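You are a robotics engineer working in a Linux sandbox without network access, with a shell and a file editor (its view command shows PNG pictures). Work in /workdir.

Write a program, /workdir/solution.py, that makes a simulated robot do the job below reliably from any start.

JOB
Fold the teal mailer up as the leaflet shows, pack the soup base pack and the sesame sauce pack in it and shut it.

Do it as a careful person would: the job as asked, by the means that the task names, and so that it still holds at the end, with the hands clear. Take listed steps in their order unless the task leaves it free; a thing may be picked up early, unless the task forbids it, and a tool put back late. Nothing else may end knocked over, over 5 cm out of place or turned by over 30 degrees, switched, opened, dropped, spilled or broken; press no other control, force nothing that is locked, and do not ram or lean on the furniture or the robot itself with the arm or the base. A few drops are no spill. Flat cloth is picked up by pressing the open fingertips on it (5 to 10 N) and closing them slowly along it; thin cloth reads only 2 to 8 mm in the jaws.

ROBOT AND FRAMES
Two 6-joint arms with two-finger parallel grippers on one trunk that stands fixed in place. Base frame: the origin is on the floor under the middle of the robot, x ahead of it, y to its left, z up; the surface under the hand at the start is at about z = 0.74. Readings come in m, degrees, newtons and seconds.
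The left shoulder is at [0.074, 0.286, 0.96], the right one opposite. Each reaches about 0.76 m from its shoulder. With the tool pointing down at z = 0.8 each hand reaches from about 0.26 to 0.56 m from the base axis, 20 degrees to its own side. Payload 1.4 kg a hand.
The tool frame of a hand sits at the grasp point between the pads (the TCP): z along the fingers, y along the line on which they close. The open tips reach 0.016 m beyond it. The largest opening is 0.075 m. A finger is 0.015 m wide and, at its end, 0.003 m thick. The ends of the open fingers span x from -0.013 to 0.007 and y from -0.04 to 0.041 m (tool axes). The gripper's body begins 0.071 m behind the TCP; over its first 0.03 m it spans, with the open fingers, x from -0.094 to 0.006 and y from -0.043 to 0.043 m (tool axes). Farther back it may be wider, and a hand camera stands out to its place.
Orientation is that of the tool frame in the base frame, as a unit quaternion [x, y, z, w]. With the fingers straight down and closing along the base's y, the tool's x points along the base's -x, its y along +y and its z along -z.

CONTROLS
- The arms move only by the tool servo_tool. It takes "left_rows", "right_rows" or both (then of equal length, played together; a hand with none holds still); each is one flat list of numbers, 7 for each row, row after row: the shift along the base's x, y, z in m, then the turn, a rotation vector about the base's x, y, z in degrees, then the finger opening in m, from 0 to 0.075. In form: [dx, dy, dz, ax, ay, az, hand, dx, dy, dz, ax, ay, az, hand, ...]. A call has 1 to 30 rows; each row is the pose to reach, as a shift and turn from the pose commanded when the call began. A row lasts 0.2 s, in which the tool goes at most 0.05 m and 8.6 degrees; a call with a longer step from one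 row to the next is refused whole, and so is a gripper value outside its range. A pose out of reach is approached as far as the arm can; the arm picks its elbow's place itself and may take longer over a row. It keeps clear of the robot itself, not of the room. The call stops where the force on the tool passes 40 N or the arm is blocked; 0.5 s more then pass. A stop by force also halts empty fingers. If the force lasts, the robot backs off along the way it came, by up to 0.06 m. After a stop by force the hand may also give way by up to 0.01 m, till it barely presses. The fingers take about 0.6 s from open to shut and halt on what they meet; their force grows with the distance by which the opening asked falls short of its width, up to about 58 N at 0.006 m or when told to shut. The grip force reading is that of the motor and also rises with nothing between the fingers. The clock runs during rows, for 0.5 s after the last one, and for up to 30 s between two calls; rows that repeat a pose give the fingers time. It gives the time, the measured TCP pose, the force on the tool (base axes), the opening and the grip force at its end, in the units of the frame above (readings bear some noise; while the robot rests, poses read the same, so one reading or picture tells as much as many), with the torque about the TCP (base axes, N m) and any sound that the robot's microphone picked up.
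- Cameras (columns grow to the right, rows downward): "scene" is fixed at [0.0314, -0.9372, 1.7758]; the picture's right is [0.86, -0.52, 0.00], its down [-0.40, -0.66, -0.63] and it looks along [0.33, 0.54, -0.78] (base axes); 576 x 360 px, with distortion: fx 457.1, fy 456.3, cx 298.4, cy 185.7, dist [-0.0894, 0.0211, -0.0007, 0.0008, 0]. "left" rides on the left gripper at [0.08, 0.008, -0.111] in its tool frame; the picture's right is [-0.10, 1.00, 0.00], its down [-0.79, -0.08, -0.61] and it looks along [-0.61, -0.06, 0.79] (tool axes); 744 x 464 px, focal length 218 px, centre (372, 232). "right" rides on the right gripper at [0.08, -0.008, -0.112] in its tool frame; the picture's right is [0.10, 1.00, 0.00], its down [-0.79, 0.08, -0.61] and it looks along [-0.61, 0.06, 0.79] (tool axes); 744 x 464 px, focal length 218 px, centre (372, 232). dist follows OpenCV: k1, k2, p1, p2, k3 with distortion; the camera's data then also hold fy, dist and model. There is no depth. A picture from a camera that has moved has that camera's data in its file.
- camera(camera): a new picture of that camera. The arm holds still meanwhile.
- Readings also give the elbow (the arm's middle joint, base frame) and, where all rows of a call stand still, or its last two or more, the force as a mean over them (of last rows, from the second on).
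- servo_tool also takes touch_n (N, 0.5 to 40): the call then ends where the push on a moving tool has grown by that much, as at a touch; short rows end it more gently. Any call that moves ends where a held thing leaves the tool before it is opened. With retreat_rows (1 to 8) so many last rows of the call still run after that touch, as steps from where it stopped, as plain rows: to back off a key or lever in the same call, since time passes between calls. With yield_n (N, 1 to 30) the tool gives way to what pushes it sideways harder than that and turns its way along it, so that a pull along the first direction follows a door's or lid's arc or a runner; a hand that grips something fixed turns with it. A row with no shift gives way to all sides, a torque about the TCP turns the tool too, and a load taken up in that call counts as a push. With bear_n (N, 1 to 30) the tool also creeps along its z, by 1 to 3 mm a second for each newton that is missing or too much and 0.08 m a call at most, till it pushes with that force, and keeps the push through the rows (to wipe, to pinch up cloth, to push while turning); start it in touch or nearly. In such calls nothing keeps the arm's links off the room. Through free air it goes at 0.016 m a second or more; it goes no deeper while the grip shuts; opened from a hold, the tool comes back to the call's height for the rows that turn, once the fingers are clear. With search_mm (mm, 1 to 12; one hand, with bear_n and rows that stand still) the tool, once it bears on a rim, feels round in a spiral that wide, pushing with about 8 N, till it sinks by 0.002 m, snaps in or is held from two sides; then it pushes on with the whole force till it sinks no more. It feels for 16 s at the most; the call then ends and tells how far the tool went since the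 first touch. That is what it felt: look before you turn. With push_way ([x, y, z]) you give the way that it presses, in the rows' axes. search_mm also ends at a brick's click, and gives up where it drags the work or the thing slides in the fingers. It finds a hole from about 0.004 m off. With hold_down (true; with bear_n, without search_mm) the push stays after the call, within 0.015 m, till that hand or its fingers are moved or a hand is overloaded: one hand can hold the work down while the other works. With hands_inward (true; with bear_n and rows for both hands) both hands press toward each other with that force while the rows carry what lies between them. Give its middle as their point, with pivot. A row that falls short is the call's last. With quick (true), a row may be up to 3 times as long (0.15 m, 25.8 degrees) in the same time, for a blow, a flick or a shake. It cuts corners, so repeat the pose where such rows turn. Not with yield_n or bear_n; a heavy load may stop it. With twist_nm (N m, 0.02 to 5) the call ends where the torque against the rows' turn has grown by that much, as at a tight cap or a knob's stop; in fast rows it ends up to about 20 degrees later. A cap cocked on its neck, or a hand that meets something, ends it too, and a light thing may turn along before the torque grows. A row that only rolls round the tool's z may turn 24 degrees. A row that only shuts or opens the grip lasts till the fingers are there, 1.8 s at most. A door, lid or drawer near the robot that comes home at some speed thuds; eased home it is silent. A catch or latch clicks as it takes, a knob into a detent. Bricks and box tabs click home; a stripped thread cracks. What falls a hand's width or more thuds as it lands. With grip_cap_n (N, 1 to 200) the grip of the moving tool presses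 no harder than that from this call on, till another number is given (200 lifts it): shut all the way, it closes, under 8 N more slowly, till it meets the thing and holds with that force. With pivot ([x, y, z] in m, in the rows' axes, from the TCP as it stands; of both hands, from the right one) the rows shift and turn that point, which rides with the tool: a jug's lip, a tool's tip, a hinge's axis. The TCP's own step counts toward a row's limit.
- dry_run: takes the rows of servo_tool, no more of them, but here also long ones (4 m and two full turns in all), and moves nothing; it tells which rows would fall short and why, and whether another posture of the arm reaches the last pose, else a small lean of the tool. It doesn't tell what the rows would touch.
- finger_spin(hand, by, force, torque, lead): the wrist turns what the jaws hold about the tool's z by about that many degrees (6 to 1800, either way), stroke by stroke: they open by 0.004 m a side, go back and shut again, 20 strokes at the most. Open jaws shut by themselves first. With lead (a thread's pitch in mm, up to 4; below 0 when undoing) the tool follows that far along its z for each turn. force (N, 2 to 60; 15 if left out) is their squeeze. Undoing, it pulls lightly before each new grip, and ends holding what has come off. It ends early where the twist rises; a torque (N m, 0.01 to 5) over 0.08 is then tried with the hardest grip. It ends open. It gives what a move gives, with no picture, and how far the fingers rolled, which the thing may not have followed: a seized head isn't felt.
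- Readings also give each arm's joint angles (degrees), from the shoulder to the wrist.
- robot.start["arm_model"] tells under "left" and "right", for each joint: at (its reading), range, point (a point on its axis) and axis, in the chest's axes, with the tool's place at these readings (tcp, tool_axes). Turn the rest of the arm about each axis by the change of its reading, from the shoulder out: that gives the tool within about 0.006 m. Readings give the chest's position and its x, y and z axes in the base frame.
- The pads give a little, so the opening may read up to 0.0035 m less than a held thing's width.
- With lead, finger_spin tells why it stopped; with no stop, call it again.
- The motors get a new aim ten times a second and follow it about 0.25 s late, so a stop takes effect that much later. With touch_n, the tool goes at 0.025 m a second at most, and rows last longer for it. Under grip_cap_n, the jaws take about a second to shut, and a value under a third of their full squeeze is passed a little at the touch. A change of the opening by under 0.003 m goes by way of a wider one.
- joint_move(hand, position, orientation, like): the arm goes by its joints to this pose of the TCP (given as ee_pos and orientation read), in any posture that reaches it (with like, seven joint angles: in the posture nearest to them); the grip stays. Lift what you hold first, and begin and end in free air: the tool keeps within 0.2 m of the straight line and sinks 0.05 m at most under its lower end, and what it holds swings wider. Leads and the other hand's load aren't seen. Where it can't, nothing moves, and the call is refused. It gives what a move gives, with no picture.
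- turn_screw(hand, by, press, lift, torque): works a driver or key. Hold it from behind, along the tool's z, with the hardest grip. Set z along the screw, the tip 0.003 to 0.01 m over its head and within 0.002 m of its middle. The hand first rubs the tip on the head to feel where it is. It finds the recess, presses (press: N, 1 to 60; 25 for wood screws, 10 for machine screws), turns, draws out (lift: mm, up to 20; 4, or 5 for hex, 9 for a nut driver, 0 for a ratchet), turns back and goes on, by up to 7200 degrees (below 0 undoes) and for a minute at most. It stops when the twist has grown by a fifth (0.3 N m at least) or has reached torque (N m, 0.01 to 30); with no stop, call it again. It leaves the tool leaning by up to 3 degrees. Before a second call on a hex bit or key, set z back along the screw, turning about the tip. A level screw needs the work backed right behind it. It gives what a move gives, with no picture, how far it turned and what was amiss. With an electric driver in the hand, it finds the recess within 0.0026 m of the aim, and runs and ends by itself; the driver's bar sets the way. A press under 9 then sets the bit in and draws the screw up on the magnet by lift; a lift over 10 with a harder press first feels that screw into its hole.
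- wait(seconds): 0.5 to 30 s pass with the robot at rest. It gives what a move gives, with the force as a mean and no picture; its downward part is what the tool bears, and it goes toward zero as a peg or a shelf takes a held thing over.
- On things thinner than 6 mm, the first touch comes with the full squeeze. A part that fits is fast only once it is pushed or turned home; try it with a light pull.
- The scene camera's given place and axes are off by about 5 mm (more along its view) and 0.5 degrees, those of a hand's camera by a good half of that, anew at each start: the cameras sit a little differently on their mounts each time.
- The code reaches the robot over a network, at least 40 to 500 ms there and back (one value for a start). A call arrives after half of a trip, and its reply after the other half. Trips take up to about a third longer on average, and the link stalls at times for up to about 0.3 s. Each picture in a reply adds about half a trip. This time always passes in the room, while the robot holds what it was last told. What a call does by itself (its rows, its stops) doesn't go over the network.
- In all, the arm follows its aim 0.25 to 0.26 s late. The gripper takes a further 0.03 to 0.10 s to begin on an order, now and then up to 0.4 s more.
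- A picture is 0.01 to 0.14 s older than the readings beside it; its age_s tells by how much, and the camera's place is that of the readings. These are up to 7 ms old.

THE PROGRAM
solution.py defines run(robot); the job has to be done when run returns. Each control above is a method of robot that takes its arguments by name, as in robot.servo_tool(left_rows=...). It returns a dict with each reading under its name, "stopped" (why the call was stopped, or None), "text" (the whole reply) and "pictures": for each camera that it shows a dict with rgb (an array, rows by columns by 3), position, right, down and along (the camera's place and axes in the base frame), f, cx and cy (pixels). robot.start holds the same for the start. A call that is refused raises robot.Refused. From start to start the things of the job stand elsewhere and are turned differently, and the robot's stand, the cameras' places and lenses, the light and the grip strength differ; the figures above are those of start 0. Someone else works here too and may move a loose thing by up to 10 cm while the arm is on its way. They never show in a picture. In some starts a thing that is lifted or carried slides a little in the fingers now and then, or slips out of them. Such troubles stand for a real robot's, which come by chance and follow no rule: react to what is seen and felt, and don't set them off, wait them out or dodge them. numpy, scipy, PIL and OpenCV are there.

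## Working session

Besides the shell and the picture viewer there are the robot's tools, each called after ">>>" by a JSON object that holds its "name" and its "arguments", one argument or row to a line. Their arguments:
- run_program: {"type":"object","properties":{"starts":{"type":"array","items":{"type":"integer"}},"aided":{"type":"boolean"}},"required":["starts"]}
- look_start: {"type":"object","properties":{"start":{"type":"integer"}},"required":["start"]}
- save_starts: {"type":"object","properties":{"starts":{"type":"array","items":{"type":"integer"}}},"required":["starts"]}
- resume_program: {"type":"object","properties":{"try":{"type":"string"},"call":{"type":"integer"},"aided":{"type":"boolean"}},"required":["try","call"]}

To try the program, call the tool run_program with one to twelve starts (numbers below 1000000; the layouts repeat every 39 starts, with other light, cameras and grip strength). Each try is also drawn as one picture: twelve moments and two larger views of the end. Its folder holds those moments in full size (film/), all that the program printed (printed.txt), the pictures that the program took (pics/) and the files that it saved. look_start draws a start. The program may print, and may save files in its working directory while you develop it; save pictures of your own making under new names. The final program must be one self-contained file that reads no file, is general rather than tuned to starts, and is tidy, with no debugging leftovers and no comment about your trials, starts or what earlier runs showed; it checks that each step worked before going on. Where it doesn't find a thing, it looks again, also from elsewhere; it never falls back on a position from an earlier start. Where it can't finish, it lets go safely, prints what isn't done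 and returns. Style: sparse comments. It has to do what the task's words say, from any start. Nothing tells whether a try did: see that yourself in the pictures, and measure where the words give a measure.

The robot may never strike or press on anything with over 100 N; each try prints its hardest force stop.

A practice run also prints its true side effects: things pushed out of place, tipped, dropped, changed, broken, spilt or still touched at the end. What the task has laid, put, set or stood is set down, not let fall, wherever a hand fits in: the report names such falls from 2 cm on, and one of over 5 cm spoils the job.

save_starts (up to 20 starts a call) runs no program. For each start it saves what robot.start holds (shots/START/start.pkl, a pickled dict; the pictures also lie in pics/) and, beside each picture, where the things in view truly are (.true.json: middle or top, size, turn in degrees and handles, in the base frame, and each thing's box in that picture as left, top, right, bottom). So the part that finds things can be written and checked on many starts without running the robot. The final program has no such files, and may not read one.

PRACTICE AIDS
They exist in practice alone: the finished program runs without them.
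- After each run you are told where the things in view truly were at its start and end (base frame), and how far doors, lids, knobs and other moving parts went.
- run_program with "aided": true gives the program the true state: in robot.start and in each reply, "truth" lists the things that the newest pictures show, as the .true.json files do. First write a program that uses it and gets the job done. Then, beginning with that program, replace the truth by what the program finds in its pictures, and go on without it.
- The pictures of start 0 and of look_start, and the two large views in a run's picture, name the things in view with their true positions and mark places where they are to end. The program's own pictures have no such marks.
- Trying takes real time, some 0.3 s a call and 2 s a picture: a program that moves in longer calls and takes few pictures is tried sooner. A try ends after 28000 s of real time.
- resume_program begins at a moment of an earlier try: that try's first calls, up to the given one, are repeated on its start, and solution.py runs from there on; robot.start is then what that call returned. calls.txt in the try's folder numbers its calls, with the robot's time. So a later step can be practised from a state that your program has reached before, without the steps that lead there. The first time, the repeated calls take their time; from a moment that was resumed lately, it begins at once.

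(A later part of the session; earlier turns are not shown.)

>>> {"name": "run_program", "arguments": {
  "starts": [42,56,66,60,65,69,53,41,47,64,74,75],
  "aided": true
}}

```text
start 42: the program ran to its end; ended at 1325 s after 589 calls; force stops 1, the hardest at 40 N; side effects: none; picture: runs/075_start42/film.png
truly, at the start (base frame, m): teal mailer middle [0.537, -0.151, 0.741], turned 57.0 degrees; soup base pack middle [0.312, 0.169, 0.748], turned -25.0 degrees; teal mailer inside top [0.533, -0.149, 0.743], turned 57.0 degrees; sesame sauce pack middle [0.606, 0.153, 0.748], turned -172.0 degrees; teal mailer tuck flap middle [0.339, -0.022, 0.741], turned to -0.0 degrees (shut 90.0, open 0.0); red t-shirt middle [0.44, -0.708, 0.766], its own corners (two of the hem, then the upper outer ends) [[0.385, -0.731, 0.746], [0.411, -0.684, 0.742], [0.45, -0.742, 0.741], [0.439, -0.562, 0.747]], the middle of its top edge [0.48, -0.67, 0.742], 20% lying open; teal mailer right lid wing middle [0.456, 0.019, 0.741], turned to 0.0 degrees (shut 90.0, open 0.0); teal mailer lid middle [0.402, -0.063, 0.741], turned to -0.0 degrees (shut 90.0, open 0.0); teal mailer left inner wall middle [0.437, -0.304, 0.741], turned to -0.0 degrees (shut 90.0, open 0.0); teal mailer right back ear middle [0.529, -0.018, 0.741], turned to 0.0 degrees (shut 90.0, open 0.0); teal mailer left lid wing middle [0.348, -0.146, 0.741], turned to 0.0 degrees (shut 90.0, open 0.0); teal mailer back wall middle [0.469, -0.107, 0.741], turned to -0.0 degrees (shut 90.0, open 0.0); teal mailer left wall top middle [0.454, -0.277, 0.741], turned to -0.0 degrees (shut 90.0, open 0.0); teal mailer left outer wall middle [0.472, -0.25, 0.741], turned to -0.0 degrees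 (shut 90.0, open 0.0); teal mailer left front ear middle [0.545, -0.285, 0.741], turned to -0.0 degrees (shut 90.0, open 0.0); teal mailer left back ear middle [0.411, -0.198, 0.741], turned to 0.0 degrees (shut 90.0, open 0.0)
truly, at the end (base frame, m): teal mailer left wall top middle [0.425, 0.0, 0.801], turned to 79.9 degrees (shut 90.0, open 0.0); teal mailer right wall top middle [0.427, -0.17, 0.801], turned to 79.6 degrees (shut 90.0, open 0.0); teal mailer left front ear middle [0.392, 0.0, 0.772], turned to 89.7 degrees (shut 90.0, open 0.0); teal mailer right front ear middle [0.394, -0.17, 0.772], turned to 89.7 degrees (shut 90.0, open 0.0); teal mailer left lid wing middle [0.426, -0.008, 0.777], turned to 89.9 degrees (shut 90.0, open 0.0); teal mailer right lid wing middle [0.428, -0.162, 0.777], turned to 90.0 degrees (shut 90.0, open 0.0); teal mailer left inner wall middle [0.425, -0.003, 0.773], turned to 99.2 degrees (shut 90.0, open 0.0); teal mailer left outer wall middle [0.425, 0.004, 0.771], turned to 89.6 degrees (shut 90.0, open 0.0); teal mailer right inner wall middle [0.427, -0.166, 0.773], turned to 99.6 degrees (shut 90.0, open 0.0); teal mailer right outer wall middle [0.427, -0.173, 0.771], turned to 89.6 degrees (shut 90.0, open 0.0); teal mailer lid middle [0.426, -0.085, 0.798], turned to 91.4 degrees (shut 90.0, open 0.0); teal mailer front wall middle [0.37, -0.085, 0.77], turned to 82.3 degrees (shut 90.0, open 0.0); teal mailer tuck flap middle [0.377, -0.085, 0.77], turned to 88.0 degrees (shut 90.0, open 0.0); teal mailer back wall middle [0.477, -0.084, 0.771], turned to 91.3 degrees (shut 90.0, open 0.0)
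truly, parts that move: teal mailer tuck flap turns from 90 (shut) to 0 (open) degrees: -0 at the start, -0.1 to 125 on the way, 88 at the end; teal mailer right lid wing turns from 90 (shut) to 0 (open) degrees: 0 at the start, 0 to 151.9 on the way, 90 at the end; teal mailer lid turns from 90 (shut) to 0 (open) degrees: -0 at the start, -2.3 to 91.4 on the way, 91.4 at the end; teal mailer left inner wall turns from 90 (shut) to 0 (open) degrees: -0 at the start, -0.5 to 109.9 on the way, 99.2 at the end; teal mailer right back ear turns from 90 (shut) to 0 (open) degrees: 0 at the start, -1 to 142.3 on the way, 89.5 at the end; teal mailer left lid wing turns from 90 (shut) to 0 (open) degrees: 0 at the start, 0 to 153 on the way, 89.9 at the end; teal mailer back wall turns from 90 (shut) to 0 (open) degrees: -0 at the start, -0.1 to 91.3 on the way, 91.3 at the end; teal mailer left wall top turns from 90 (shut) to 0 (open) degrees: -0 at the start, -0.9 to 97.9 on the way, 79.9 at the end

start 56: the program ran to its end; ended at 742 s after 397 calls; force stops 0; side effects: none; picture: runs/075_start56/film.png
truly, at the start (base frame, m): teal mailer middle [0.346, -0.146, 0.741], turned -32.0 degrees; soup base pack middle [0.252, 0.226, 0.748], turned -80.0 degrees; teal mailer inside top [0.348, -0.143, 0.743], turned -32.0 degrees; sesame sauce pack middle [0.424, 0.203, 0.748], turned 108.0 degrees; teal mailer front wall middle [0.304, -0.215, 0.741], turned to 0.0 degrees (shut 90.0, open 0.0); teal mailer right outer wall middle [0.446, -0.209, 0.741], turned to -0.0 degrees (shut 90.0, open 0.0); teal mailer right front ear middle [0.395, -0.27, 0.741], turned to -0.0 degrees (shut 90.0, open 0.0); teal mailer back wall middle [0.389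, -0.077, 0.741], turned to -0.0 degrees (shut 90.0, open 0.0); teal mailer right wall top middle [0.474, -0.226, 0.741], turned to -0.0 degrees (shut 90.0, open 0.0); teal mailer right back ear middle [0.48, -0.135, 0.741], turned to 0.0 degrees (shut 90.0, open 0.0); teal mailer left outer wall middle [0.246, -0.084, 0.741], turned to -0.0 degrees (shut 90.0, open 0.0); teal mailer left front ear middle [0.213, -0.157, 0.741], turned to -0.0 degrees (shut 90.0, open 0.0); teal mailer right inner wall middle [0.501, -0.243, 0.741], turned to -0.0 degrees (shut 90.0, open 0.0); teal mailer left back ear middle [0.297, -0.022, 0.741], turned to 0.0 degrees (shut 90.0, open 0.0); teal mailer left wall top middle [0.218, -0.066, 0.741], turned to -0.0 degrees (shut 90.0, open 0.0); teal mailer lid middle [0.431, -0.01, 0.741], turned to -0.0 degrees (shut 90.0, open 0.0)
truly, at the end (base frame, m): teal mailer middle [0.306, 0.01, 0.741], turned -135.0 degrees; soup base pack middle [0.42, -0.444, 0.748], turned 158.0 degrees; teal mailer inside top [0.309, 0.007, 0.743], turned -135.0 degrees; sesame sauce pack middle [0.54, -0.389, 0.748], turned 169.0 degrees; teal mailer tuck flap middle [0.363, -0.046, 0.924], turned to 1.5 degrees (shut 90.0, open 0.0); teal mailer right lid wing middle [0.286, -0.109, 0.849], turned to 0.3 degrees (shut 90.0, open 0.0); teal mailer lid middle [0.355, -0.039, 0.849], turned to 1.3 degrees (shut 90.0, open 0.0); teal mailer left lid wing middle [0.424, 0.032, 0.849], turned to 0.4 degrees (shut 90.0, open 0.0); teal mailer right back ear middle [0.271, -0.106, 0.769], turned to -1.0 degrees (shut 90.0, open 0.0); teal mailer left front ear middle [0.341, 0.126, 0.769], turned to -0.9 degrees (shut 90.0, open 0.0); teal mailer front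 wall middle [0.265, 0.05, 0.77], turned to 79.9 degrees (shut 90.0, open 0.0); teal mailer back wall middle [0.346, -0.03, 0.771], turned to 80.0 degrees (shut 90.0, open 0.0); teal mailer right outer wall middle [0.223, -0.074, 0.742], turned to 0.0 degrees (shut 90.0, open 0.0); teal mailer right front ear middle [0.19, -0.027, 0.769], turned to -1.0 degrees (shut 90.0, open 0.0); teal mailer left outer wall middle [0.388, 0.094, 0.742], turned to 0.0 degrees (shut 90.0, open 0.0); teal mailer right wall top middle [0.2, -0.098, 0.742], turned to 0.1 degrees (shut 90.0, open 0.0)
truly, parts that move: teal mailer front wall turns from 90 (shut) to 0 (open) degrees: 0 at the start, 0 to 142.1 on the way, 79.9 at the end; teal mailer right outer wall turns from 90 (shut) to 0 (open) degrees: -0 at the start, -0 to 0.3 on the way, 0 at the end; teal mailer right front ear turns from 90 (shut) to 0 (open) degrees: -0 at the start, -11.8 to -0 on the way, -1 at the end; teal mailer back wall turns from 90 (shut) to 0 (open) degrees: -0 at the start, -0.1 to 80.3 on the way, 80 at the end; teal mailer right wall top turns from 90 (shut) to 0 (open) degrees: -0 at the start, -0 to 0.1 on the way, 0.1 at the end; teal mailer right back ear turns from 90 (shut) to 0 (open) degrees: 0 at the start, -1 to 0.1 on the way, -1 at the end; teal mailer left outer wall turns from 90 (shut) to 0 (open) degrees: -0 at the start, -0.3 to 2.7 on the way, 0 at the end; teal mailer left front ear turns from 90 (shut) to 0 (open) degrees: -0 at the start, -11.8 to 0.1 on the way, -0.9 at the end

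start 66: the program ran to its end; ended at 1186 s after 534 calls; force stops 0; side effects: none; picture: runs/075_start66/film.png
truly, at the start (base frame, m): teal mailer middle [0.444, -0.275, 0.741], turned -93.0 degrees; soup base pack middle [0.353, 0.013, 0.748], turned 18.0 degrees; teal mailer inside top [0.448, -0.275, 0.743], turned -93.0 degrees; sesame sauce pack middle [0.55, 0.011, 0.748], turned 158.0 degrees; teal mailer front wall middle [0.364, -0.271, 0.741], turned to 0.0 degrees (shut 90.0, open 0.0); teal mailer right front ear middle [0.36, -0.378, 0.741], turned to -0.0 degrees (shut 90.0, open 0.0); teal mailer right outer wall middle [0.439, -0.393, 0.741], turned to -0.0 degrees (shut 90.0, open 0.0); teal mailer left front ear middle [0.37, -0.164, 0.741], turned to -0.0 degrees (shut 90.0, open 0.0); teal mailer right wall top middle [0.437, -0.426, 0.741], turned to -0.0 degrees (shut 90.0, open 0.0); teal mailer right inner wall middle [0.436, -0.457, 0.741], turned to -0.0 degrees (shut 90.0, open 0.0); teal mailer left outer wall middle [0.45, -0.157, 0.741], turned to -0.0 degrees (shut 90.0, open 0.0); teal mailer back wall middle [0.525, -0.279, 0.741], turned to -0.0 degrees (shut 90.0, open 0.0); teal mailer right back ear middle [0.519, -0.386, 0.741], turned to 0.0 degrees (shut 90.0, open 0.0); teal mailer left wall top middle [0.452, -0.124, 0.741], turned to -0.0 degrees (shut 90.0, open 0.0); teal mailer left inner wall middle [0.453, -0.092, 0.741], turned to -0.0 degrees (shut 90.0, open 0.0); teal mailer left back ear middle [0.529, -0.171, 0.741], turned to 0.0 degrees (shut 90.0, open 0.0)
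truly, at the end (base frame, m): teal mailer right wall top middle [0.418, -0.13, 0.801], turned to 79.6 degrees (shut 90.0, open 0.0); teal mailer left wall top middle [0.435, 0.04, 0.801], turned to 79.7 degrees (shut 90.0, open 0.0); teal mailer right front ear middle [0.386, -0.126, 0.772], turned to 89.4 degrees (shut 90.0, open 0.0); teal mailer left front ear middle [0.403, 0.043, 0.772], turned to 89.4 degrees (shut 90.0, open 0.0); teal mailer right lid wing middle [0.42, -0.122, 0.777], turned to 89.4 degrees (shut 90.0, open 0.0); teal mailer right outer wall middle [0.418, -0.133, 0.771], turned to 89.6 degrees (shut 90.0, open 0.0); teal mailer right inner wall middle [0.419, -0.126, 0.773], turned to 99.5 degrees (shut 90.0, open 0.0); teal mailer left lid wing middle [0.436, 0.032, 0.777], turned to 89.0 degrees (shut 90.0, open 0.0); teal mailer left inner wall middle [0.435, 0.036, 0.773], turned to 99.5 degrees (shut 90.0, open 0.0); teal mailer left outer wall middle [0.436, 0.043, 0.771], turned to 89.6 degrees (shut 90.0, open 0.0); teal mailer lid middle [0.427, -0.045, 0.798], turned to 91.4 degrees (shut 90.0, open 0.0); teal mailer front wall middle [0.372, -0.039, 0.77], turned to 82.7 degrees (shut 90.0, open 0.0); teal mailer tuck flap middle [0.378, -0.04, 0.77], turned to 88.0 degrees (shut 90.0, open 0.0); teal mailer back wall middle [0.477, -0.05, 0.771], turned to 91.3 degrees (shut 90.0, open 0.0)
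truly, parts that move: teal mailer front wall turns from 90 (shut) to 0 (open) degrees: 0 at the start, 0 to 141.5 on the way, 82.7 at the end; teal mailer right front ear turns from 90 (shut) to 0 (open) degrees: -0 at the start, -10.4 to 149.2 on the way, 89.4 at the end; teal mailer right outer wall turns from 90 (shut) to 0 (open) degrees: -0 at the start, -0 to 90.4 on the way, 89.6 at the end; teal mailer left front ear turns from 90 (shut) to 0 (open) degrees: -0 at the start, -10.4 to 148.9 on the way, 89.4 at the end; teal mailer right wall top turns from 90 (shut) to 0 (open) degrees: -0 at the start, -0.1 to 97.4 on the way, 79.6 at the end; teal mailer right inner wall turns from 90 (shut) to 0 (open) degrees: -0 at the start, -0 to 110.6 on the way, 99.5 at the end; teal mailer left outer wall turns from 90 (shut) to 0 (open) degrees: -0 at the start, -0.1 to 90.4 on the way, 89.6 at the end; teal mailer back wall turns from 90 (shut) to 0 (open) degrees: -0 at the start, -0 to 91.3 on the way, 91.3 at the end

start 60: the program ran to its end; ended at 1213 s after 533 calls; force stops 0; side effects: none; picture: runs/075_start60/film.png
truly, at the start (base frame, m): teal mailer middle [0.43, -0.1, 0.741], turned -101.0 degrees; soup base pack middle [0.344, 0.087, 0.748], turned -11.0 degrees; teal mailer inside top [0.434, -0.101, 0.743], turned -101.0 degrees; sesame sauce pack middle [0.596, 0.026, 0.748], turned 10.0 degrees; teal mailer right wall top middle [0.401, -0.248, 0.741], turned to -0.0 degrees (shut 90.0, open 0.0); teal mailer right outer wall middle [0.407, -0.216, 0.741], turned to -0.0 degrees (shut 90.0, open 0.0); teal mailer right inner wall middle [0.395, -0.279, 0.741], turned to -0.0 degrees (shut 90.0, open 0.0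); teal mailer right front ear middle [0.331, -0.19, 0.741], turned to -0.0 degrees (shut 90.0, open 0.0); teal mailer right back ear middle [0.487, -0.221, 0.741], turned to 0.0 degrees (shut 90.0, open 0.0); teal mailer front wall middle [0.351, -0.084, 0.741], turned to 0.0 degrees (shut 90.0, open 0.0); teal mailer left front ear middle [0.373, 0.021, 0.741], turned to -0.0 degrees (shut 90.0, open 0.0); teal mailer back wall middle [0.51, -0.116, 0.741], turned to -0.0 degrees (shut 90.0, open 0.0); teal mailer right lid wing middle [0.569, -0.228, 0.741], turned to 0.0 degrees (shut 90.0, open 0.0); teal mailer left inner wall middle [0.466, 0.079, 0.741], turned to -0.0 degrees (shut 90.0, open 0.0); teal mailer left wall top middle [0.46, 0.048, 0.741], turned to -0.0 degrees (shut 90.0, open 0.0); teal mailer left outer wall middle [0.453, 0.016, 0.741], turned to -0.0 degrees (shut 90.0, open 0.0)
truly, at the end (base frame, m): teal mailer middle [0.488, -0.071, 0.741], turned -81.0 degrees; soup base pack middle [0.48, -0.065, 0.751], turned 97.0 degrees; teal mailer inside top [0.492, -0.07, 0.743], turned -81.0 degrees; sesame sauce pack middle [0.478, -0.071, 0.768], turned 96.0 degrees; teal mailer tuck flap middle [0.431, -0.08, 0.862], turned to 22.4 degrees (shut 90.0, open 0.0); teal mailer left lid wing middle [0.473, 0.005, 0.811], turned to 89.0 degrees (shut 90.0, open 0.0); teal mailer left wall top middle [0.475, 0.013, 0.801], turned to 79.7 degrees (shut 90.0, open 0.0); teal mailer right lid wing middle [0.496, -0.148, 0.811], turned to 90.2 degrees (shut 90.0, open 0.0); teal mailer left front ear middle [0.442, 0.008, 0.772], turned to 89.6 degrees (shut 90.0, open 0.0); teal mailer right wall top middle [0.501, -0.155, 0.801], turned to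 80.5 degrees (shut 90.0, open 0.0); teal mailer right front ear middle [0.468, -0.16, 0.772], turned to 89.7 degrees (shut 90.0, open 0.0); teal mailer lid middle [0.497, -0.07, 0.829], turned to 54.4 degrees (shut 90.0, open 0.0); teal mailer left outer wall middle [0.474, 0.016, 0.771], turned to 89.6 degrees (shut 90.0, open 0.0); teal mailer left inner wall middle [0.475, 0.009, 0.773], turned to 99.5 degrees (shut 90.0, open 0.0); teal mailer right inner wall middle [0.5, -0.152, 0.773], turned to 98.7 degrees (shut 90.0, open 0.0); teal mailer right outer wall middle [0.501, -0.159, 0.771], turned to 89.6 degrees (shut 90.0, open 0.0)
truly, parts that move: teal mailer right wall top turns from 90 (shut) to 0 (open) degrees: -0 at the start, -0 to 98 on the way, 80.5 at the end; teal mailer right outer wall turns from 90 (shut) to 0 (open) degrees: -0 at the start, -0 to 90.4 on the way, 89.6 at the end; teal mailer right inner wall turns from 90 (shut) to 0 (open) degrees: -0 at the start, -0 to 109.1 on the way, 98.7 at the end; teal mailer right front ear turns from 90 (shut) to 0 (open) degrees: -0 at the start, -12.3 to 148.8 on the way, 89.7 at the end; teal mailer right back ear turns from 90 (shut) to 0 (open) degrees: 0 at the start, -1 to 143.5 on the way, 89.5 at the end; teal mailer front wall turns from 90 (shut) to 0 (open) degrees: 0 at the start, 0 to 142.4 on the way, 82.2 at the end; teal mailer left front ear turns from 90 (shut) to 0 (open) degrees: -0 at the start, -12.3 to 146.2 on the way, 89.6 at the end; teal mailer back wall turns from 90 (shut) to 0 (open) degrees: -0 at the start, -0 to 90.4 on the way, 90.4 at the end

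start 65: the program ran to its end; ended at 1138 s after 544 calls; force stops 0; side effects: none; picture: runs/075_start65/film.png
truly, at the start (base frame, m): teal mailer middle [0.329, -0.124, 0.741], turned -90.0 degrees; soup base pack middle [0.205, 0.155, 0.748], turned -46.0 degrees; teal mailer inside top [0.333, -0.124, 0.743], turned -90.0 degrees; sesame sauce pack middle [0.463, 0.152, 0.748], turned 119.0 degrees; teal mailer right outer wall middle [0.33, -0.242, 0.741], turned to -0.0 degrees (shut 90.0, open 0.0); teal mailer back wall middle [0.41, -0.124, 0.741], turned to -0.0 degrees (shut 90.0, open 0.0); teal mailer right back ear middle [0.409, -0.231, 0.741], turned to 0.0 degrees (shut 90.0, open 0.0); teal mailer right wall top middle [0.33, -0.275, 0.741], turned to -0.0 degrees (shut 90.0, open 0.0); teal mailer front wall middle [0.248, -0.125, 0.741], turned to 0.0 degrees (shut 90.0, open 0.0); teal mailer left inner wall middle [0.327, 0.058, 0.741], turned to -0.0 degrees (shut 90.0, open 0.0); teal mailer right front ear middle [0.25, -0.233, 0.741], turned to -0.0 degrees (shut 90.0, open 0.0); teal mailer right inner wall middle [0.33, -0.307, 0.741], turned to -0.0 degrees (shut 90.0, open 0.0); teal mailer lid middle [0.489, -0.123, 0.741], turned to -0.0 degrees (shut 90.0, open 0.0); teal mailer right lid wing middle [0.49, -0.222, 0.741], turned to 0.0 degrees (shut 90.0, open 0.0); teal mailer left wall top middle [0.328, 0.026, 0.741], turned to -0.0 degrees (shut 90.0, open 0.0); teal mailer left back ear middle [0.407, -0.016, 0.741], turned to 0.0 degrees (shut 90.0, open 0.0)
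truly, at the end (base frame, m): teal mailer middle [0.402, -0.106, 0.741], turned -84.0 degrees; soup base pack middle [0.402, -0.1, 0.751], turned -85.0 degrees; teal mailer inside top [0.406, -0.106, 0.743], turned -84.0 degrees; sesame sauce pack middle [0.4, -0.099, 0.768], turned -85.0 degrees; teal mailer left lid wing middle [0.427, -0.025, 0.85], turned to 87.2 degrees (shut 90.0, open 0.0); teal mailer right lid wing middle [0.443, -0.18, 0.85], turned to 89.1 degrees (shut 90.0, open 0.0); teal mailer tuck flap middle [0.432, -0.103, 0.911], turned to 64.9 degrees (shut 90.0, open 0.0); teal mailer left wall top middle [0.393, -0.021, 0.801], turned to 79.1 degrees (shut 90.0, open 0.0); teal mailer right wall top middle [0.411, -0.191, 0.801], turned to 79.1 degrees (shut 90.0, open 0.0); teal mailer lid middle [0.456, -0.101, 0.85], turned to 3.4 degrees (shut 90.0, open 0.0); teal mailer left front ear middle [0.361, -0.025, 0.772], turned to 89.5 degrees (shut 90.0, open 0.0); teal mailer right front ear middle [0.378, -0.194, 0.772], turned to 89.5 degrees (shut 90.0, open 0.0); teal mailer left outer wall middle [0.393, -0.018, 0.771], turned to 89.6 degrees (shut 90.0, open 0.0); teal mailer left inner wall middle [0.394, -0.025, 0.773], turned to 100.0 degrees (shut 90.0, open 0.0); teal mailer right inner wall middle [0.41, -0.187, 0.773], turned to 100.0 degrees (shut 90.0, open 0.0); teal mailer right outer wall middle [0.411, -0.194, 0.771], turned to 89.6 degrees (shut 90.0, open 0.0)
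truly, parts that move: teal mailer right outer wall turns from 90 (shut) to 0 (open) degrees: -0 at the start, -0 to 90.4 on the way, 89.6 at the end; teal mailer back wall turns from 90 (shut) to 0 (open) degrees: -0 at the start, -0.1 to 136.9 on the way, 87 at the end; teal mailer right back ear turns from 90 (shut) to 0 (open) degrees: 0 at the start, -1.2 to 147.4 on the way, 89.4 at the end; teal mailer right wall top turns from 90 (shut) to 0 (open) degrees: -0 at the start, -0 to 94.8 on the way, 79.1 at the end; teal mailer front wall turns from 90 (shut) to 0 (open) degrees: 0 at the start, 0 to 140.9 on the way, 82.2 at the end; teal mailer left inner wall turns from 90 (shut) to 0 (open) degrees: -0 at the start, -0.4 to 109.8 on the way, 100 at the end; teal mailer right front ear turns from 90 (shut) to 0 (open) degrees: -0 at the start, -9.2 to 144.4 on the way, 89.5 at the end; teal mailer right inner wall turns from 90 (shut) to 0 (open) degrees: -0 at the start, -0 to 110.4 on the way, 100 at the end

start 69: the program ran to its end; ended at 1255 s after 526 calls; force stops 0; side effects: none; picture: runs/075_start69/film.png
truly, at the start (base frame, m): teal mailer middle [0.445, -0.256, 0.741], turned 170.0 degrees; soup base pack middle [0.394, 0.013, 0.748], turned -96.0 degrees; teal mailer inside top [0.444, -0.26, 0.743], turned 170.0 degrees; sesame sauce pack middle [0.579, -0.03, 0.748], turned 103.0 degrees; teal mailer right wall top middle [0.296, -0.23, 0.741], turned to -0.0 degrees (shut 90.0, open 0.0); teal mailer right inner wall middle [0.265, -0.224, 0.741], turned to -0.0 degrees (shut 90.0, open 0.0); teal mailer right back ear middle [0.325, -0.316, 0.741], turned to 0.0 degrees (shut 90.0, open 0.0); teal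 mailer right outer wall middle [0.329, -0.236, 0.741], turned to -0.0 degrees (shut 90.0, open 0.0); teal mailer right lid wing middle [0.32, -0.397, 0.741], turned to 0.0 degrees (shut 90.0, open 0.0); teal mailer right front ear middle [0.353, -0.159, 0.741], turned to -0.0 degrees (shut 90.0, open 0.0); teal mailer back wall middle [0.431, -0.336, 0.741], turned to -0.0 degrees (shut 90.0, open 0.0); teal mailer lid middle [0.417, -0.414, 0.741], turned to -0.0 degrees (shut 90.0, open 0.0); teal mailer front wall middle [0.459, -0.177, 0.741], turned to 0.0 degrees (shut 90.0, open 0.0); teal mailer tuck flap middle [0.404, -0.489, 0.741], turned to -0.0 degrees (shut 90.0, open 0.0); teal mailer left back ear middle [0.537, -0.353, 0.741], turned to 0.0 degrees (shut 90.0, open 0.0); teal mailer left lid wing middle [0.514, -0.431, 0.741], turned to 0.0 degrees (shut 90.0, open 0.0)
truly, at the end (base frame, m): teal mailer right wall top middle [0.419, -0.129, 0.801], turned to 79.8 degrees (shut 90.0, open 0.0); teal mailer left wall top middle [0.438, 0.04, 0.8], turned to 93.1 degrees (shut 90.0, open 0.0); teal mailer left front ear middle [0.406, 0.043, 0.772], turned to 89.4 degrees (shut 90.0, open 0.0); teal mailer right front ear middle [0.387, -0.126, 0.772], turned to 89.4 degrees (shut 90.0, open 0.0); teal mailer right lid wing middle [0.421, -0.121, 0.777], turned to 91.4 degrees (shut 90.0, open 0.0); teal mailer right outer wall middle [0.418, -0.133, 0.771], turned to 89.6 degrees (shut 90.0, open 0.0); teal mailer right inner wall middle [0.419, -0.126, 0.773], turned to 99.4 degrees (shut 90.0, open 0.0); teal mailer left lid wing middle [0.438, 0.032, 0.777], turned to 89.0 degrees (shut 90.0, open 0.0); teal mailer left outer wall middle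 [0.438, 0.043, 0.771], turned to 89.5 degrees (shut 90.0, open 0.0); teal mailer left inner wall middle [0.437, 0.036, 0.771], turned to 86.2 degrees (shut 90.0, open 0.0); teal mailer lid middle [0.428, -0.045, 0.798], turned to 91.3 degrees (shut 90.0, open 0.0); teal mailer front wall middle [0.374, -0.039, 0.771], turned to 84.4 degrees (shut 90.0, open 0.0); teal mailer tuck flap middle [0.379, -0.039, 0.77], turned to 88.1 degrees (shut 90.0, open 0.0); teal mailer back wall middle [0.479, -0.05, 0.771], turned to 91.3 degrees (shut 90.0, open 0.0)
truly, parts that move: teal mailer right wall top turns from 90 (shut) to 0 (open) degrees: -0 at the start, -0 to 96.4 on the way, 79.8 at the end; teal mailer right inner wall turns from 90 (shut) to 0 (open) degrees: -0 at the start, -0 to 109.4 on the way, 99.4 at the end; teal mailer right back ear turns from 90 (shut) to 0 (open) degrees: 0 at the start, -1.1 to 142.4 on the way, 89.5 at the end; teal mailer right outer wall turns from 90 (shut) to 0 (open) degrees: -0 at the start, -0 to 90.4 on the way, 89.6 at the end; teal mailer right lid wing turns from 90 (shut) to 0 (open) degrees: 0 at the start, -1.4 to 154.8 on the way, 91.4 at the end; teal mailer right front ear turns from 90 (shut) to 0 (open) degrees: -0 at the start, -11.2 to 149.1 on the way, 89.4 at the end; teal mailer back wall turns from 90 (shut) to 0 (open) degrees: -0 at the start, -0 to 91.3 on the way, 91.3 at the end; teal mailer lid turns from 90 (shut) to 0 (open) degrees: -0 at the start, -1.3 to 91.4 on the way, 91.3 at the end

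start 53: the program ran to its end; ended at 1171 s after 521 calls; force stops 0; side effects: none; picture: runs/075_start53/film.png
truly, at the start (base frame, m): teal mailer middle [0.342, -0.126, 0.741], turned -67.0 degrees; soup base pack middle [0.349, 0.14, 0.748], turned -9.0 degrees; teal mailer inside top [0.345, -0.124, 0.743], turned -67.0 degrees; sesame sauce pack middle [0.649, 0.102, 0.748], turned 94.0 degrees; teal mailer front wall middle [0.267, -0.157, 0.741], turned to 0.0 degrees (shut 90.0, open 0.0); teal mailer right front ear middle [0.31, -0.256, 0.741], turned to -0.0 degrees (shut 90.0, open 0.0); teal mailer right outer wall middle [0.387, -0.235, 0.741], turned to -0.0 degrees (shut 90.0, open 0.0); teal mailer left front ear middle [0.227, -0.058, 0.741], turned to -0.0 degrees (shut 90.0, open 0.0); teal mailer right wall top middle [0.4, -0.265, 0.741], turned to -0.0 degrees (shut 90.0, open 0.0); teal mailer back wall middle [0.416, -0.094, 0.741], turned to -0.0 degrees (shut 90.0, open 0.0); teal mailer left outer wall middle [0.296, -0.017, 0.741], turned to -0.0 degrees (shut 90.0, open 0.0); teal mailer right inner wall middle [0.413, -0.294, 0.741], turned to -0.0 degrees (shut 90.0, open 0.0); teal mailer right back ear middle [0.457, -0.194, 0.741], turned to 0.0 degrees (shut 90.0, open 0.0); teal mailer left wall top middle [0.283, 0.013, 0.741], turned to -0.0 degrees (shut 90.0, open 0.0); teal mailer left back ear middle [0.373, 0.004, 0.741], turned to 0.0 degrees (shut 90.0, open 0.0); teal mailer left inner wall middle [0.271, 0.042, 0.741], turned to -0.0 degrees (shut 90.0, open 0.0)
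truly, at the end (base frame, m): teal mailer middle [0.422, -0.039, 0.741], turned -94.0 degrees; teal mailer left wall top middle [0.428, 0.046, 0.801], turned to 79.6 degrees (shut 90.0, open 0.0); teal mailer right wall top middle [0.416, -0.124, 0.801], turned to 80.1 degrees (shut 90.0, open 0.0); teal mailer left front ear middle [0.396, 0.048, 0.772], turned to 89.4 degrees (shut 90.0, open 0.0); teal mailer right front ear middle [0.383, -0.122, 0.772], turned to 89.4 degrees (shut 90.0, open 0.0); teal mailer left lid wing middle [0.429, 0.038, 0.777], turned to 89.0 degrees (shut 90.0, open 0.0); teal mailer right lid wing middle [0.417, -0.115, 0.777], turned to 92.8 degrees (shut 90.0, open 0.0); teal mailer left inner wall middle [0.428, 0.042, 0.773], turned to 99.6 degrees (shut 90.0, open 0.0); teal mailer left outer wall middle [0.429, 0.049, 0.771], turned to 89.6 degrees (shut 90.0, open 0.0); teal mailer right inner wall middle [0.416, -0.121, 0.773], turned to 99.0 degrees (shut 90.0, open 0.0); teal mailer right outer wall middle [0.415, -0.128, 0.771], turned to 89.6 degrees (shut 90.0, open 0.0); teal mailer lid middle [0.422, -0.039, 0.798], turned to 91.4 degrees (shut 90.0, open 0.0); teal mailer front wall middle [0.367, -0.035, 0.77], turned to 82.4 degrees (shut 90.0, open 0.0); teal mailer tuck flap middle [0.373, -0.036, 0.77], turned to 88.0 degrees (shut 90.0, open 0.0); teal mailer back wall middle [0.473, -0.043, 0.771], turned to 91.3 degrees (shut 90.0, open 0.0); leaflet middle [0.782, -0.179, 0.873], turned -88.0 degrees
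truly, parts that move: teal mailer front wall turns from 90 (shut) to 0 (open) degrees: 0 at the start, 0 to 141.6 on the way, 82.4 at the end; teal mailer right front ear turns from 90 (shut) to 0 (open) degrees: -0 at the start, -10.8 to 148 on the way, 89.4 at the end; teal mailer right outer wall turns from 90 (shut) to 0 (open) degrees: -0 at the start, -0 to 90.4 on the way, 89.6 at the end; teal mailer left front ear turns from 90 (shut) to 0 (open) degrees: -0 at the start, -10.8 to 149.7 on the way, 89.4 at the end; teal mailer right wall top turns from 90 (shut) to 0 (open) degrees: -0 at the start, -0 to 96.5 on the way, 80.1 at the end; teal mailer back wall turns from 90 (shut) to 0 (open) degrees: -0 at the start, -0.1 to 91.3 on the way, 91.3 at the end; teal mailer left outer wall turns from 90 (shut) to 0 (open) degrees: -0 at the start, -0 to 90.4 on the way, 89.6 at the end; teal mailer right inner wall turns from 90 (shut) to 0 (open) degrees: -0 at the start, -0 to 108.6 on the way, 99 at the end

start 41: the program ran to its end; ended at 1355 s after 586 calls; force stops 1, the hardest at 40 N; side effects: none; picture: runs/075_start41/film.png
truly, at the start (base frame, m): teal mailer middle [0.336, -0.036, 0.741], turned -92.0 degrees; soup base pack middle [0.45, 0.18, 0.748], turned 11.0 degrees; teal mailer inside top [0.34, -0.036, 0.743], turned -92.0 degrees; sesame sauce pack middle [0.576, 0.112, 0.748], turned -91.0 degrees; teal mailer left inner wall middle [0.342, 0.147, 0.741], turned to -0.0 degrees (shut 90.0, open 0.0); teal mailer left wall top middle [0.341, 0.115, 0.741], turned to -0.0 degrees (shut 90.0, open 0.0); teal mailer left outer wall middle [0.34, 0.082, 0.741], turned to -0.0 degrees (shut 90.0, open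 0.0); teal mailer left back ear middle [0.419, 0.069, 0.741], turned to 0.0 degrees (shut 90.0, open 0.0); teal mailer left front ear middle [0.26, 0.074, 0.741], turned to -0.0 degrees (shut 90.0, open 0.0); teal mailer front wall middle [0.255, -0.033, 0.741], turned to 0.0 degrees (shut 90.0, open 0.0); teal mailer right front ear middle [0.252, -0.14, 0.741], turned to -0.0 degrees (shut 90.0, open 0.0); teal mailer right outer wall middle [0.332, -0.154, 0.741], turned to -0.0 degrees (shut 90.0, open 0.0); teal mailer left lid wing middle [0.5, 0.057, 0.741], turned to 0.0 degrees (shut 90.0, open 0.0); teal mailer right wall top middle [0.33, -0.186, 0.741], turned to -0.0 degrees (shut 90.0, open 0.0); teal mailer right inner wall middle [0.329, -0.218, 0.741], turned to -0.0 degrees (shut 90.0, open 0.0); teal mailer right back ear middle [0.412, -0.146, 0.741], turned to 0.0 degrees (shut 90.0, open 0.0)
truly, at the end (base frame, m): teal mailer middle [0.481, -0.045, 0.741], turned -88.0 degrees; soup base pack middle [0.48, -0.041, 0.751], turned 92.0 degrees; sesame sauce pack middle [0.476, -0.044, 0.768], turned -87.0 degrees; teal mailer tuck flap middle [0.424, -0.048, 0.861], turned to 23.4 degrees (shut 90.0, open 0.0); teal mailer left lid wing middle [0.475, 0.031, 0.811], turned to 91.4 degrees (shut 90.0, open 0.0); teal mailer right lid wing middle [0.481, -0.122, 0.811], turned to 90.0 degrees (shut 90.0, open 0.0); teal mailer left wall top middle [0.478, 0.04, 0.801], turned to 80.7 degrees (shut 90.0, open 0.0); teal mailer right wall top middle [0.485, -0.13, 0.801], turned to 79.8 degrees (shut 90.0, open 0.0); teal mailer left front ear middle [0.447, 0.038, 0.771], turned to 89.4 degrees (shut 90.0, open 0.0); teal mailer right front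 ear middle [0.454, -0.132, 0.771], turned to 89.4 degrees (shut 90.0, open 0.0); teal mailer lid middle [0.49, -0.045, 0.828], turned to 54.6 degrees (shut 90.0, open 0.0); teal mailer left outer wall middle [0.478, 0.043, 0.771], turned to 89.6 degrees (shut 90.0, open 0.0); teal mailer left inner wall middle [0.478, 0.036, 0.773], turned to 98.5 degrees (shut 90.0, open 0.0); teal mailer right outer wall middle [0.485, -0.134, 0.771], turned to 89.6 degrees (shut 90.0, open 0.0); teal mailer front wall middle [0.428, -0.048, 0.771], turned to 85.4 degrees (shut 90.0, open 0.0); leaflet middle [0.784, -0.109, 0.873], turned -79.0 degrees
truly, parts that move: teal mailer left inner wall turns from 90 (shut) to 0 (open) degrees: -0 at the start, -0 to 109.7 on the way, 98.5 at the end; teal mailer left wall top turns from 90 (shut) to 0 (open) degrees: -0 at the start, -0.1 to 97.1 on the way, 80.7 at the end; teal mailer left outer wall turns from 90 (shut) to 0 (open) degrees: -0 at the start, -0 to 90.4 on the way, 89.6 at the end; teal mailer left back ear turns from 90 (shut) to 0 (open) degrees: 0 at the start, -4.6 to 142.6 on the way, 89.4 at the end; teal mailer left front ear turns from 90 (shut) to 0 (open) degrees: -0 at the start, -10.1 to 147 on the way, 89.4 at the end; teal mailer front wall turns from 90 (shut) to 0 (open) degrees: 0 at the start, -0.2 to 141.4 on the way, 85.4 at the end; teal mailer right front ear turns from 90 (shut) to 0 (open) degrees: -0 at the start, -10.1 to 147.5 on the way, 89.4 at the end; teal mailer right outer wall turns from 90 (shut) to 0 (open) degrees: -0 at the start, -0.1 to 90.4 on the way, 89.6 at the end

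start 47: the program ran to its end; ended at 1290 s after 603 calls; force stops 0; side effects: none; picture: runs/075_start47/film.png
truly, at the start (base frame, m): teal mailer middle [0.345, -0.004, 0.741], turned -82.0 degrees; soup base pack middle [0.333, 0.25, 0.748], turned -176.0 degrees; teal mailer inside top [0.348, -0.003, 0.743], turned -82.0 degrees; sesame sauce pack middle [0.499, 0.217, 0.748], turned 120.0 degrees; teal mailer left inner wall middle [0.32, 0.177, 0.741], turned to -0.0 degrees (shut 90.0, open 0.0); teal mailer left wall top middle [0.324, 0.146, 0.741], turned to -0.0 degrees (shut 90.0, open 0.0); teal mailer front wall middle [0.265, -0.015, 0.741], turned to 0.0 degrees (shut 90.0, open 0.0); teal mailer left back ear middle [0.409, 0.113, 0.741], turned to 0.0 degrees (shut 90.0, open 0.0); teal mailer left outer wall middle [0.329, 0.113, 0.741], turned to -0.0 degrees (shut 90.0, open 0.0); teal mailer right front ear middle [0.28, -0.121, 0.741], turned to -0.0 degrees (shut 90.0, open 0.0); teal mailer left front ear middle [0.251, 0.092, 0.741], turned to -0.0 degrees (shut 90.0, open 0.0); teal mailer left lid wing middle [0.491, 0.115, 0.741], turned to 0.0 degrees (shut 90.0, open 0.0); teal mailer right outer wall middle [0.36, -0.121, 0.741], turned to -0.0 degrees (shut 90.0, open 0.0); teal mailer back wall middle [0.425, 0.007, 0.741], turned to -0.0 degrees (shut 90.0, open 0.0); teal mailer right wall top middle [0.365, -0.153, 0.741], turned to -0.0 degrees (shut 90.0, open 0.0); teal mailer right back ear middle [0.438, -0.1, 0.741], turned to 0.0 degrees (shut 90.0, open 0.0)
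truly, at the end (base frame, m): teal mailer middle [0.396, -0.036, 0.741], turned -95.0 degrees; teal mailer right wall top middle [0.388, -0.121, 0.801], turned to 80.5 degrees (shut 90.0, open 0.0); teal mailer left wall top middle [0.404, 0.049, 0.801], turned to 81.3 degrees (shut 90.0, open 0.0); teal mailer left front ear middle [0.372, 0.052, 0.772], turned to 89.4 degrees (shut 90.0, open 0.0); teal mailer right front ear middle [0.356, -0.118, 0.772], turned to 89.4 degrees (shut 90.0, open 0.0); teal mailer right lid wing middle [0.39, -0.112, 0.777], turned to 90.3 degrees (shut 90.0, open 0.0); teal mailer left lid wing middle [0.404, 0.041, 0.777], turned to 89.0 degrees (shut 90.0, open 0.0); teal mailer right inner wall middle [0.389, -0.117, 0.773], turned to 98.7 degrees (shut 90.0, open 0.0); teal mailer right outer wall middle [0.388, -0.124, 0.771], turned to 89.6 degrees (shut 90.0, open 0.0); teal mailer left inner wall middle [0.404, 0.045, 0.773], turned to 97.9 degrees (shut 90.0, open 0.0); teal mailer left outer wall middle [0.404, 0.052, 0.771], turned to 89.6 degrees (shut 90.0, open 0.0); teal mailer lid middle [0.397, -0.036, 0.798], turned to 91.4 degrees (shut 90.0, open 0.0); teal mailer front wall middle [0.341, -0.031, 0.77], turned to 83.1 degrees (shut 90.0, open 0.0); teal mailer tuck flap middle [0.347, -0.031, 0.77], turned to 88.0 degrees (shut 90.0, open 0.0); teal mailer back wall middle [0.447, -0.04, 0.771], turned to 91.3 degrees (shut 90.0, open 0.0); leaflet middle [0.732, 0.003, 0.873], turned -81.0 degrees
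truly, parts that move: teal mailer left inner wall turns from 90 (shut) to 0 (open) degrees: -0 at the start, -0.5 to 111.9 on the way, 97.9 at the end; teal mailer left wall top turns from 90 (shut) to 0 (open) degrees: -0 at the start, -0.8 to 97.9 on the way, 81.3 at the end; teal mailer front wall turns from 90 (shut) to 0 (open) degrees: 0 at the start, -0.1 to 141.8 on the way, 83.1 at the end; teal mailer left back ear turns from 90 (shut) to 0 (open) degrees: 0 at the start, -4.5 to 139.9 on the way, 89.4 at the end; teal mailer left outer wall turns from 90 (shut) to 0 (open) degrees: -0 at the start, -0.2 to 90.4 on the way, 89.6 at the end; teal mailer right front ear turns from 90 (shut) to 0 (open) degrees: -0 at the start, -11.2 to 147.9 on the way, 89.4 at the end; teal mailer left front ear turns from 90 (shut) to 0 (open) degrees: -0 at the start, -11.2 to 144.4 on the way, 89.4 at the end; teal mailer left lid wing turns from 90 (shut) to 0 (open) degrees: 0 at the start, -3.1 to 149.9 on the way, 89 at the end

start 64: the program ran to its end; ended at 868 s after 405 calls; force stops 2, the hardest at 40 N; side effects: none; picture: runs/075_start64/film.png
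truly, at the start (base frame, m): teal mailer middle [0.31, -0.168, 0.741], turned -66.0 degrees; soup base pack middle [0.359, 0.162, 0.748], turned -50.0 degrees; teal mailer inside top [0.314, -0.166, 0.743], turned -66.0 degrees; sesame sauce pack middle [0.477, 0.11, 0.748], turned 27.0 degrees; teal mailer right outer wall middle [0.358, -0.275, 0.741], turned to -0.0 degrees (shut 90.0, open 0.0); teal mailer right front ear middle [0.281, -0.298, 0.741], turned to -0.0 degrees (shut 90.0, open 0.0); teal mailer front wall middle [0.237, -0.201, 0.741], turned to 0.0 degrees (shut 90.0, open 0.0); teal mailer right wall top middle [0.372, -0.305, 0.741], turned to -0.0 degrees (shut 90.0, open 0.0); teal mailer right back ear middle [0.427, -0.233, 0.741], turned to 0.0 degrees (shut 90.0, open 0.0); teal mailer back wall middle [0.384, -0.135, 0.741], turned to -0.0 degrees (shut 90.0, open 0.0); teal mailer right inner wall middle [0.385, -0.335, 0.741], turned to -0.0 degrees (shut 90.0, open 0.0); teal mailer right lid wing middle [0.497, -0.192, 0.741], turned to 0.0 degrees (shut 90.0, open 0.0); teal mailer left outer wall middle [0.262, -0.06, 0.741], turned to -0.0 degrees (shut 90.0, open 0.0); teal mailer lid middle [0.457, -0.102, 0.741], turned to -0.0 degrees (shut 90.0, open 0.0); teal mailer left front ear middle [0.194, -0.102, 0.741], turned to -0.0 degrees (shut 90.0, open 0.0); teal mailer left back ear middle [0.339, -0.037, 0.741], turned to 0.0 degrees (shut 90.0, open 0.0)
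truly, at the end (base frame, m): teal mailer middle [0.4, -0.028, 0.741], turned -84.0 degrees; soup base pack middle [0.434, -0.471, 0.748], turned 155.0 degrees; teal mailer inside top [0.404, -0.028, 0.743], turned -84.0 degrees; sesame sauce pack middle [0.289, -0.498, 0.748], turned -86.0 degrees; teal mailer left lid wing middle [0.461, 0.077, 0.849], turned to 0.3 degrees (shut 90.0, open 0.0); teal mailer tuck flap middle [0.483, -0.02, 0.923], turned to 1.2 degrees (shut 90.0, open 0.0); teal mailer right lid wing middle [0.48, -0.119, 0.849], turned to 0.1 degrees (shut 90.0, open 0.0); teal mailer right inner wall middle [0.409, -0.125, 0.803], turned to 71.1 degrees (shut 90.0, open 0.0); teal mailer right wall top middle [0.412, -0.153, 0.791], turned to 40.7 degrees (shut 90.0, open 0.0); teal mailer left front ear middle [0.36, 0.055, 0.771], turned to 86.1 degrees (shut 90.0, open 0.0); teal mailer right front ear middle [0.377, -0.116, 0.771], turned to 87.4 degrees (shut 90.0, open 0.0); teal mailer lid middle [0.47, -0.021, 0.849], turned to 1.0 degrees (shut 90.0, open 0.0); teal mailer left back ear middle [0.426, 0.063, 0.773], turned to 83.1 degrees (shut 90.0, open 0.0); teal mailer right outer wall middle [0.41, -0.134, 0.765], turned to 51.0 degrees (shut 90.0, open 0.0); teal mailer right back ear middle [0.443, -0.112, 0.773], turned to 82.7 degrees (shut 90.0, open 0.0); teal mailer left wall top middle [0.385, 0.122, 0.742], turned to 0.1 degrees (shut 90.0, open 0.0)
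truly, parts that move: teal mailer right outer wall turns from 90 (shut) to 0 (open) degrees: -0 at the start, -0 to 90.5 on the way, 51 at the end; teal mailer right front ear turns from 90 (shut) to 0 (open) degrees: -0 at the start, -12.5 to 146.9 on the way, 87.4 at the end; teal mailer front wall turns from 90 (shut) to 0 (open) degrees: 0 at the start, 0 to 142.5 on the way, 85.3 at the end; teal mailer right wall top turns from 90 (shut) to 0 (open) degrees: -0 at the start, -0 to 77.3 on the way, 40.7 at the end; teal mailer right back ear turns from 90 (shut) to 0 (open) degrees: 0 at the start, -1 to 142.9 on the way, 82.7 at the end; teal mailer back wall turns from 90 (shut) to 0 (open) degrees: -0 at the start, -0 to 80.9 on the way, 79.1 at the end; teal mailer right inner wall turns from 90 (shut) to 0 (open) degrees: -0 at the start, -0.1 to 123.8 on the way, 71.1 at the end; teal mailer right lid wing turns from 90 (shut) to 0 (open) degrees: 0 at the start, 0 to 0.1 on the way, 0.1 at the end

start 74: the program ran to its end; ended at 1294 s after 553 calls; force stops 0; side effects: none; picture: runs/075_start74/film.png
truly, at the start (base frame, m): teal mailer middle [0.288, -0.015, 0.741], turned -105.0 degrees; soup base pack middle [0.54, 0.098, 0.748], turned -164.0 degrees; teal mailer inside top [0.292, -0.016, 0.743], turned -105.0 degrees; sesame sauce pack middle [0.546, 0.198, 0.748], turned -152.0 degrees; teal mailer right outer wall middle [0.258, -0.13, 0.741], turned to -0.0 degrees (shut 90.0, open 0.0); teal mailer front wall middle [0.21, 0.005, 0.741], turned to 0.0 degrees (shut 90.0, open 0.0); teal mailer right front ear middle [0.184, -0.099, 0.741], turned to -0.0 degrees (shut 90.0, open 0.0); teal mailer back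 wall middle [0.367, -0.036, 0.741], turned to -0.0 degrees (shut 90.0, open 0.0); teal mailer right wall top middle [0.25, -0.161, 0.741], turned to -0.0 degrees (shut 90.0, open 0.0); teal mailer right back ear middle [0.338, -0.139, 0.741], turned to 0.0 degrees (shut 90.0, open 0.0); teal mailer right inner wall middle [0.242, -0.192, 0.741], turned to -0.0 degrees (shut 90.0, open 0.0); teal mailer left outer wall middle [0.318, 0.099, 0.741], turned to -0.0 degrees (shut 90.0, open 0.0); teal mailer left front ear middle [0.238, 0.109, 0.741], turned to -0.0 degrees (shut 90.0, open 0.0); teal mailer left back ear middle [0.392, 0.069, 0.741], turned to 0.0 degrees (shut 90.0, open 0.0); teal mailer lid middle [0.443, -0.056, 0.741], turned to -0.0 degrees (shut 90.0, open 0.0); teal mailer right lid wing middle [0.419, -0.151, 0.741], turned to 0.0 degrees (shut 90.0, open 0.0)
truly, at the end (base frame, m): teal mailer middle [0.594, -0.015, 0.741], turned -92.0 degrees; sesame sauce pack middle [0.581, -0.01, 0.768], turned -92.0 degrees; teal mailer tuck flap middle [0.552, -0.014, 0.86], turned to 73.3 degrees (shut 90.0, open 0.0); teal mailer right lid wing middle [0.592, -0.093, 0.822], turned to 88.9 degrees (shut 90.0, open 0.0); teal mailer left lid wing middle [0.597, 0.062, 0.822], turned to 88.7 degrees (shut 90.0, open 0.0); teal mailer right wall top middle [0.591, -0.1, 0.801], turned to 79.2 degrees (shut 90.0, open 0.0); teal mailer left wall top middle [0.597, 0.07, 0.801], turned to 81.0 degrees (shut 90.0, open 0.0); teal mailer front wall middle [0.543, -0.013, 0.771], turned to 91.3 degrees (shut 90.0, open 0.0); teal mailer lid middle [0.61, -0.016, 0.836], turned to 43.1 degrees (shut 90.0, open 0.0); teal mailer right inner wall middle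 [0.591, -0.097, 0.773], turned to 100.0 degrees (shut 90.0, open 0.0); teal mailer right outer wall middle [0.591, -0.104, 0.771], turned to 89.6 degrees (shut 90.0, open 0.0); teal mailer left inner wall middle [0.597, 0.066, 0.773], turned to 98.2 degrees (shut 90.0, open 0.0); teal mailer left outer wall middle [0.597, 0.073, 0.771], turned to 89.6 degrees (shut 90.0, open 0.0); teal mailer back wall middle [0.645, -0.017, 0.771], turned to 91.0 degrees (shut 90.0, open 0.0); leaflet middle [0.741, -0.095, 0.873], turned -92.0 degrees
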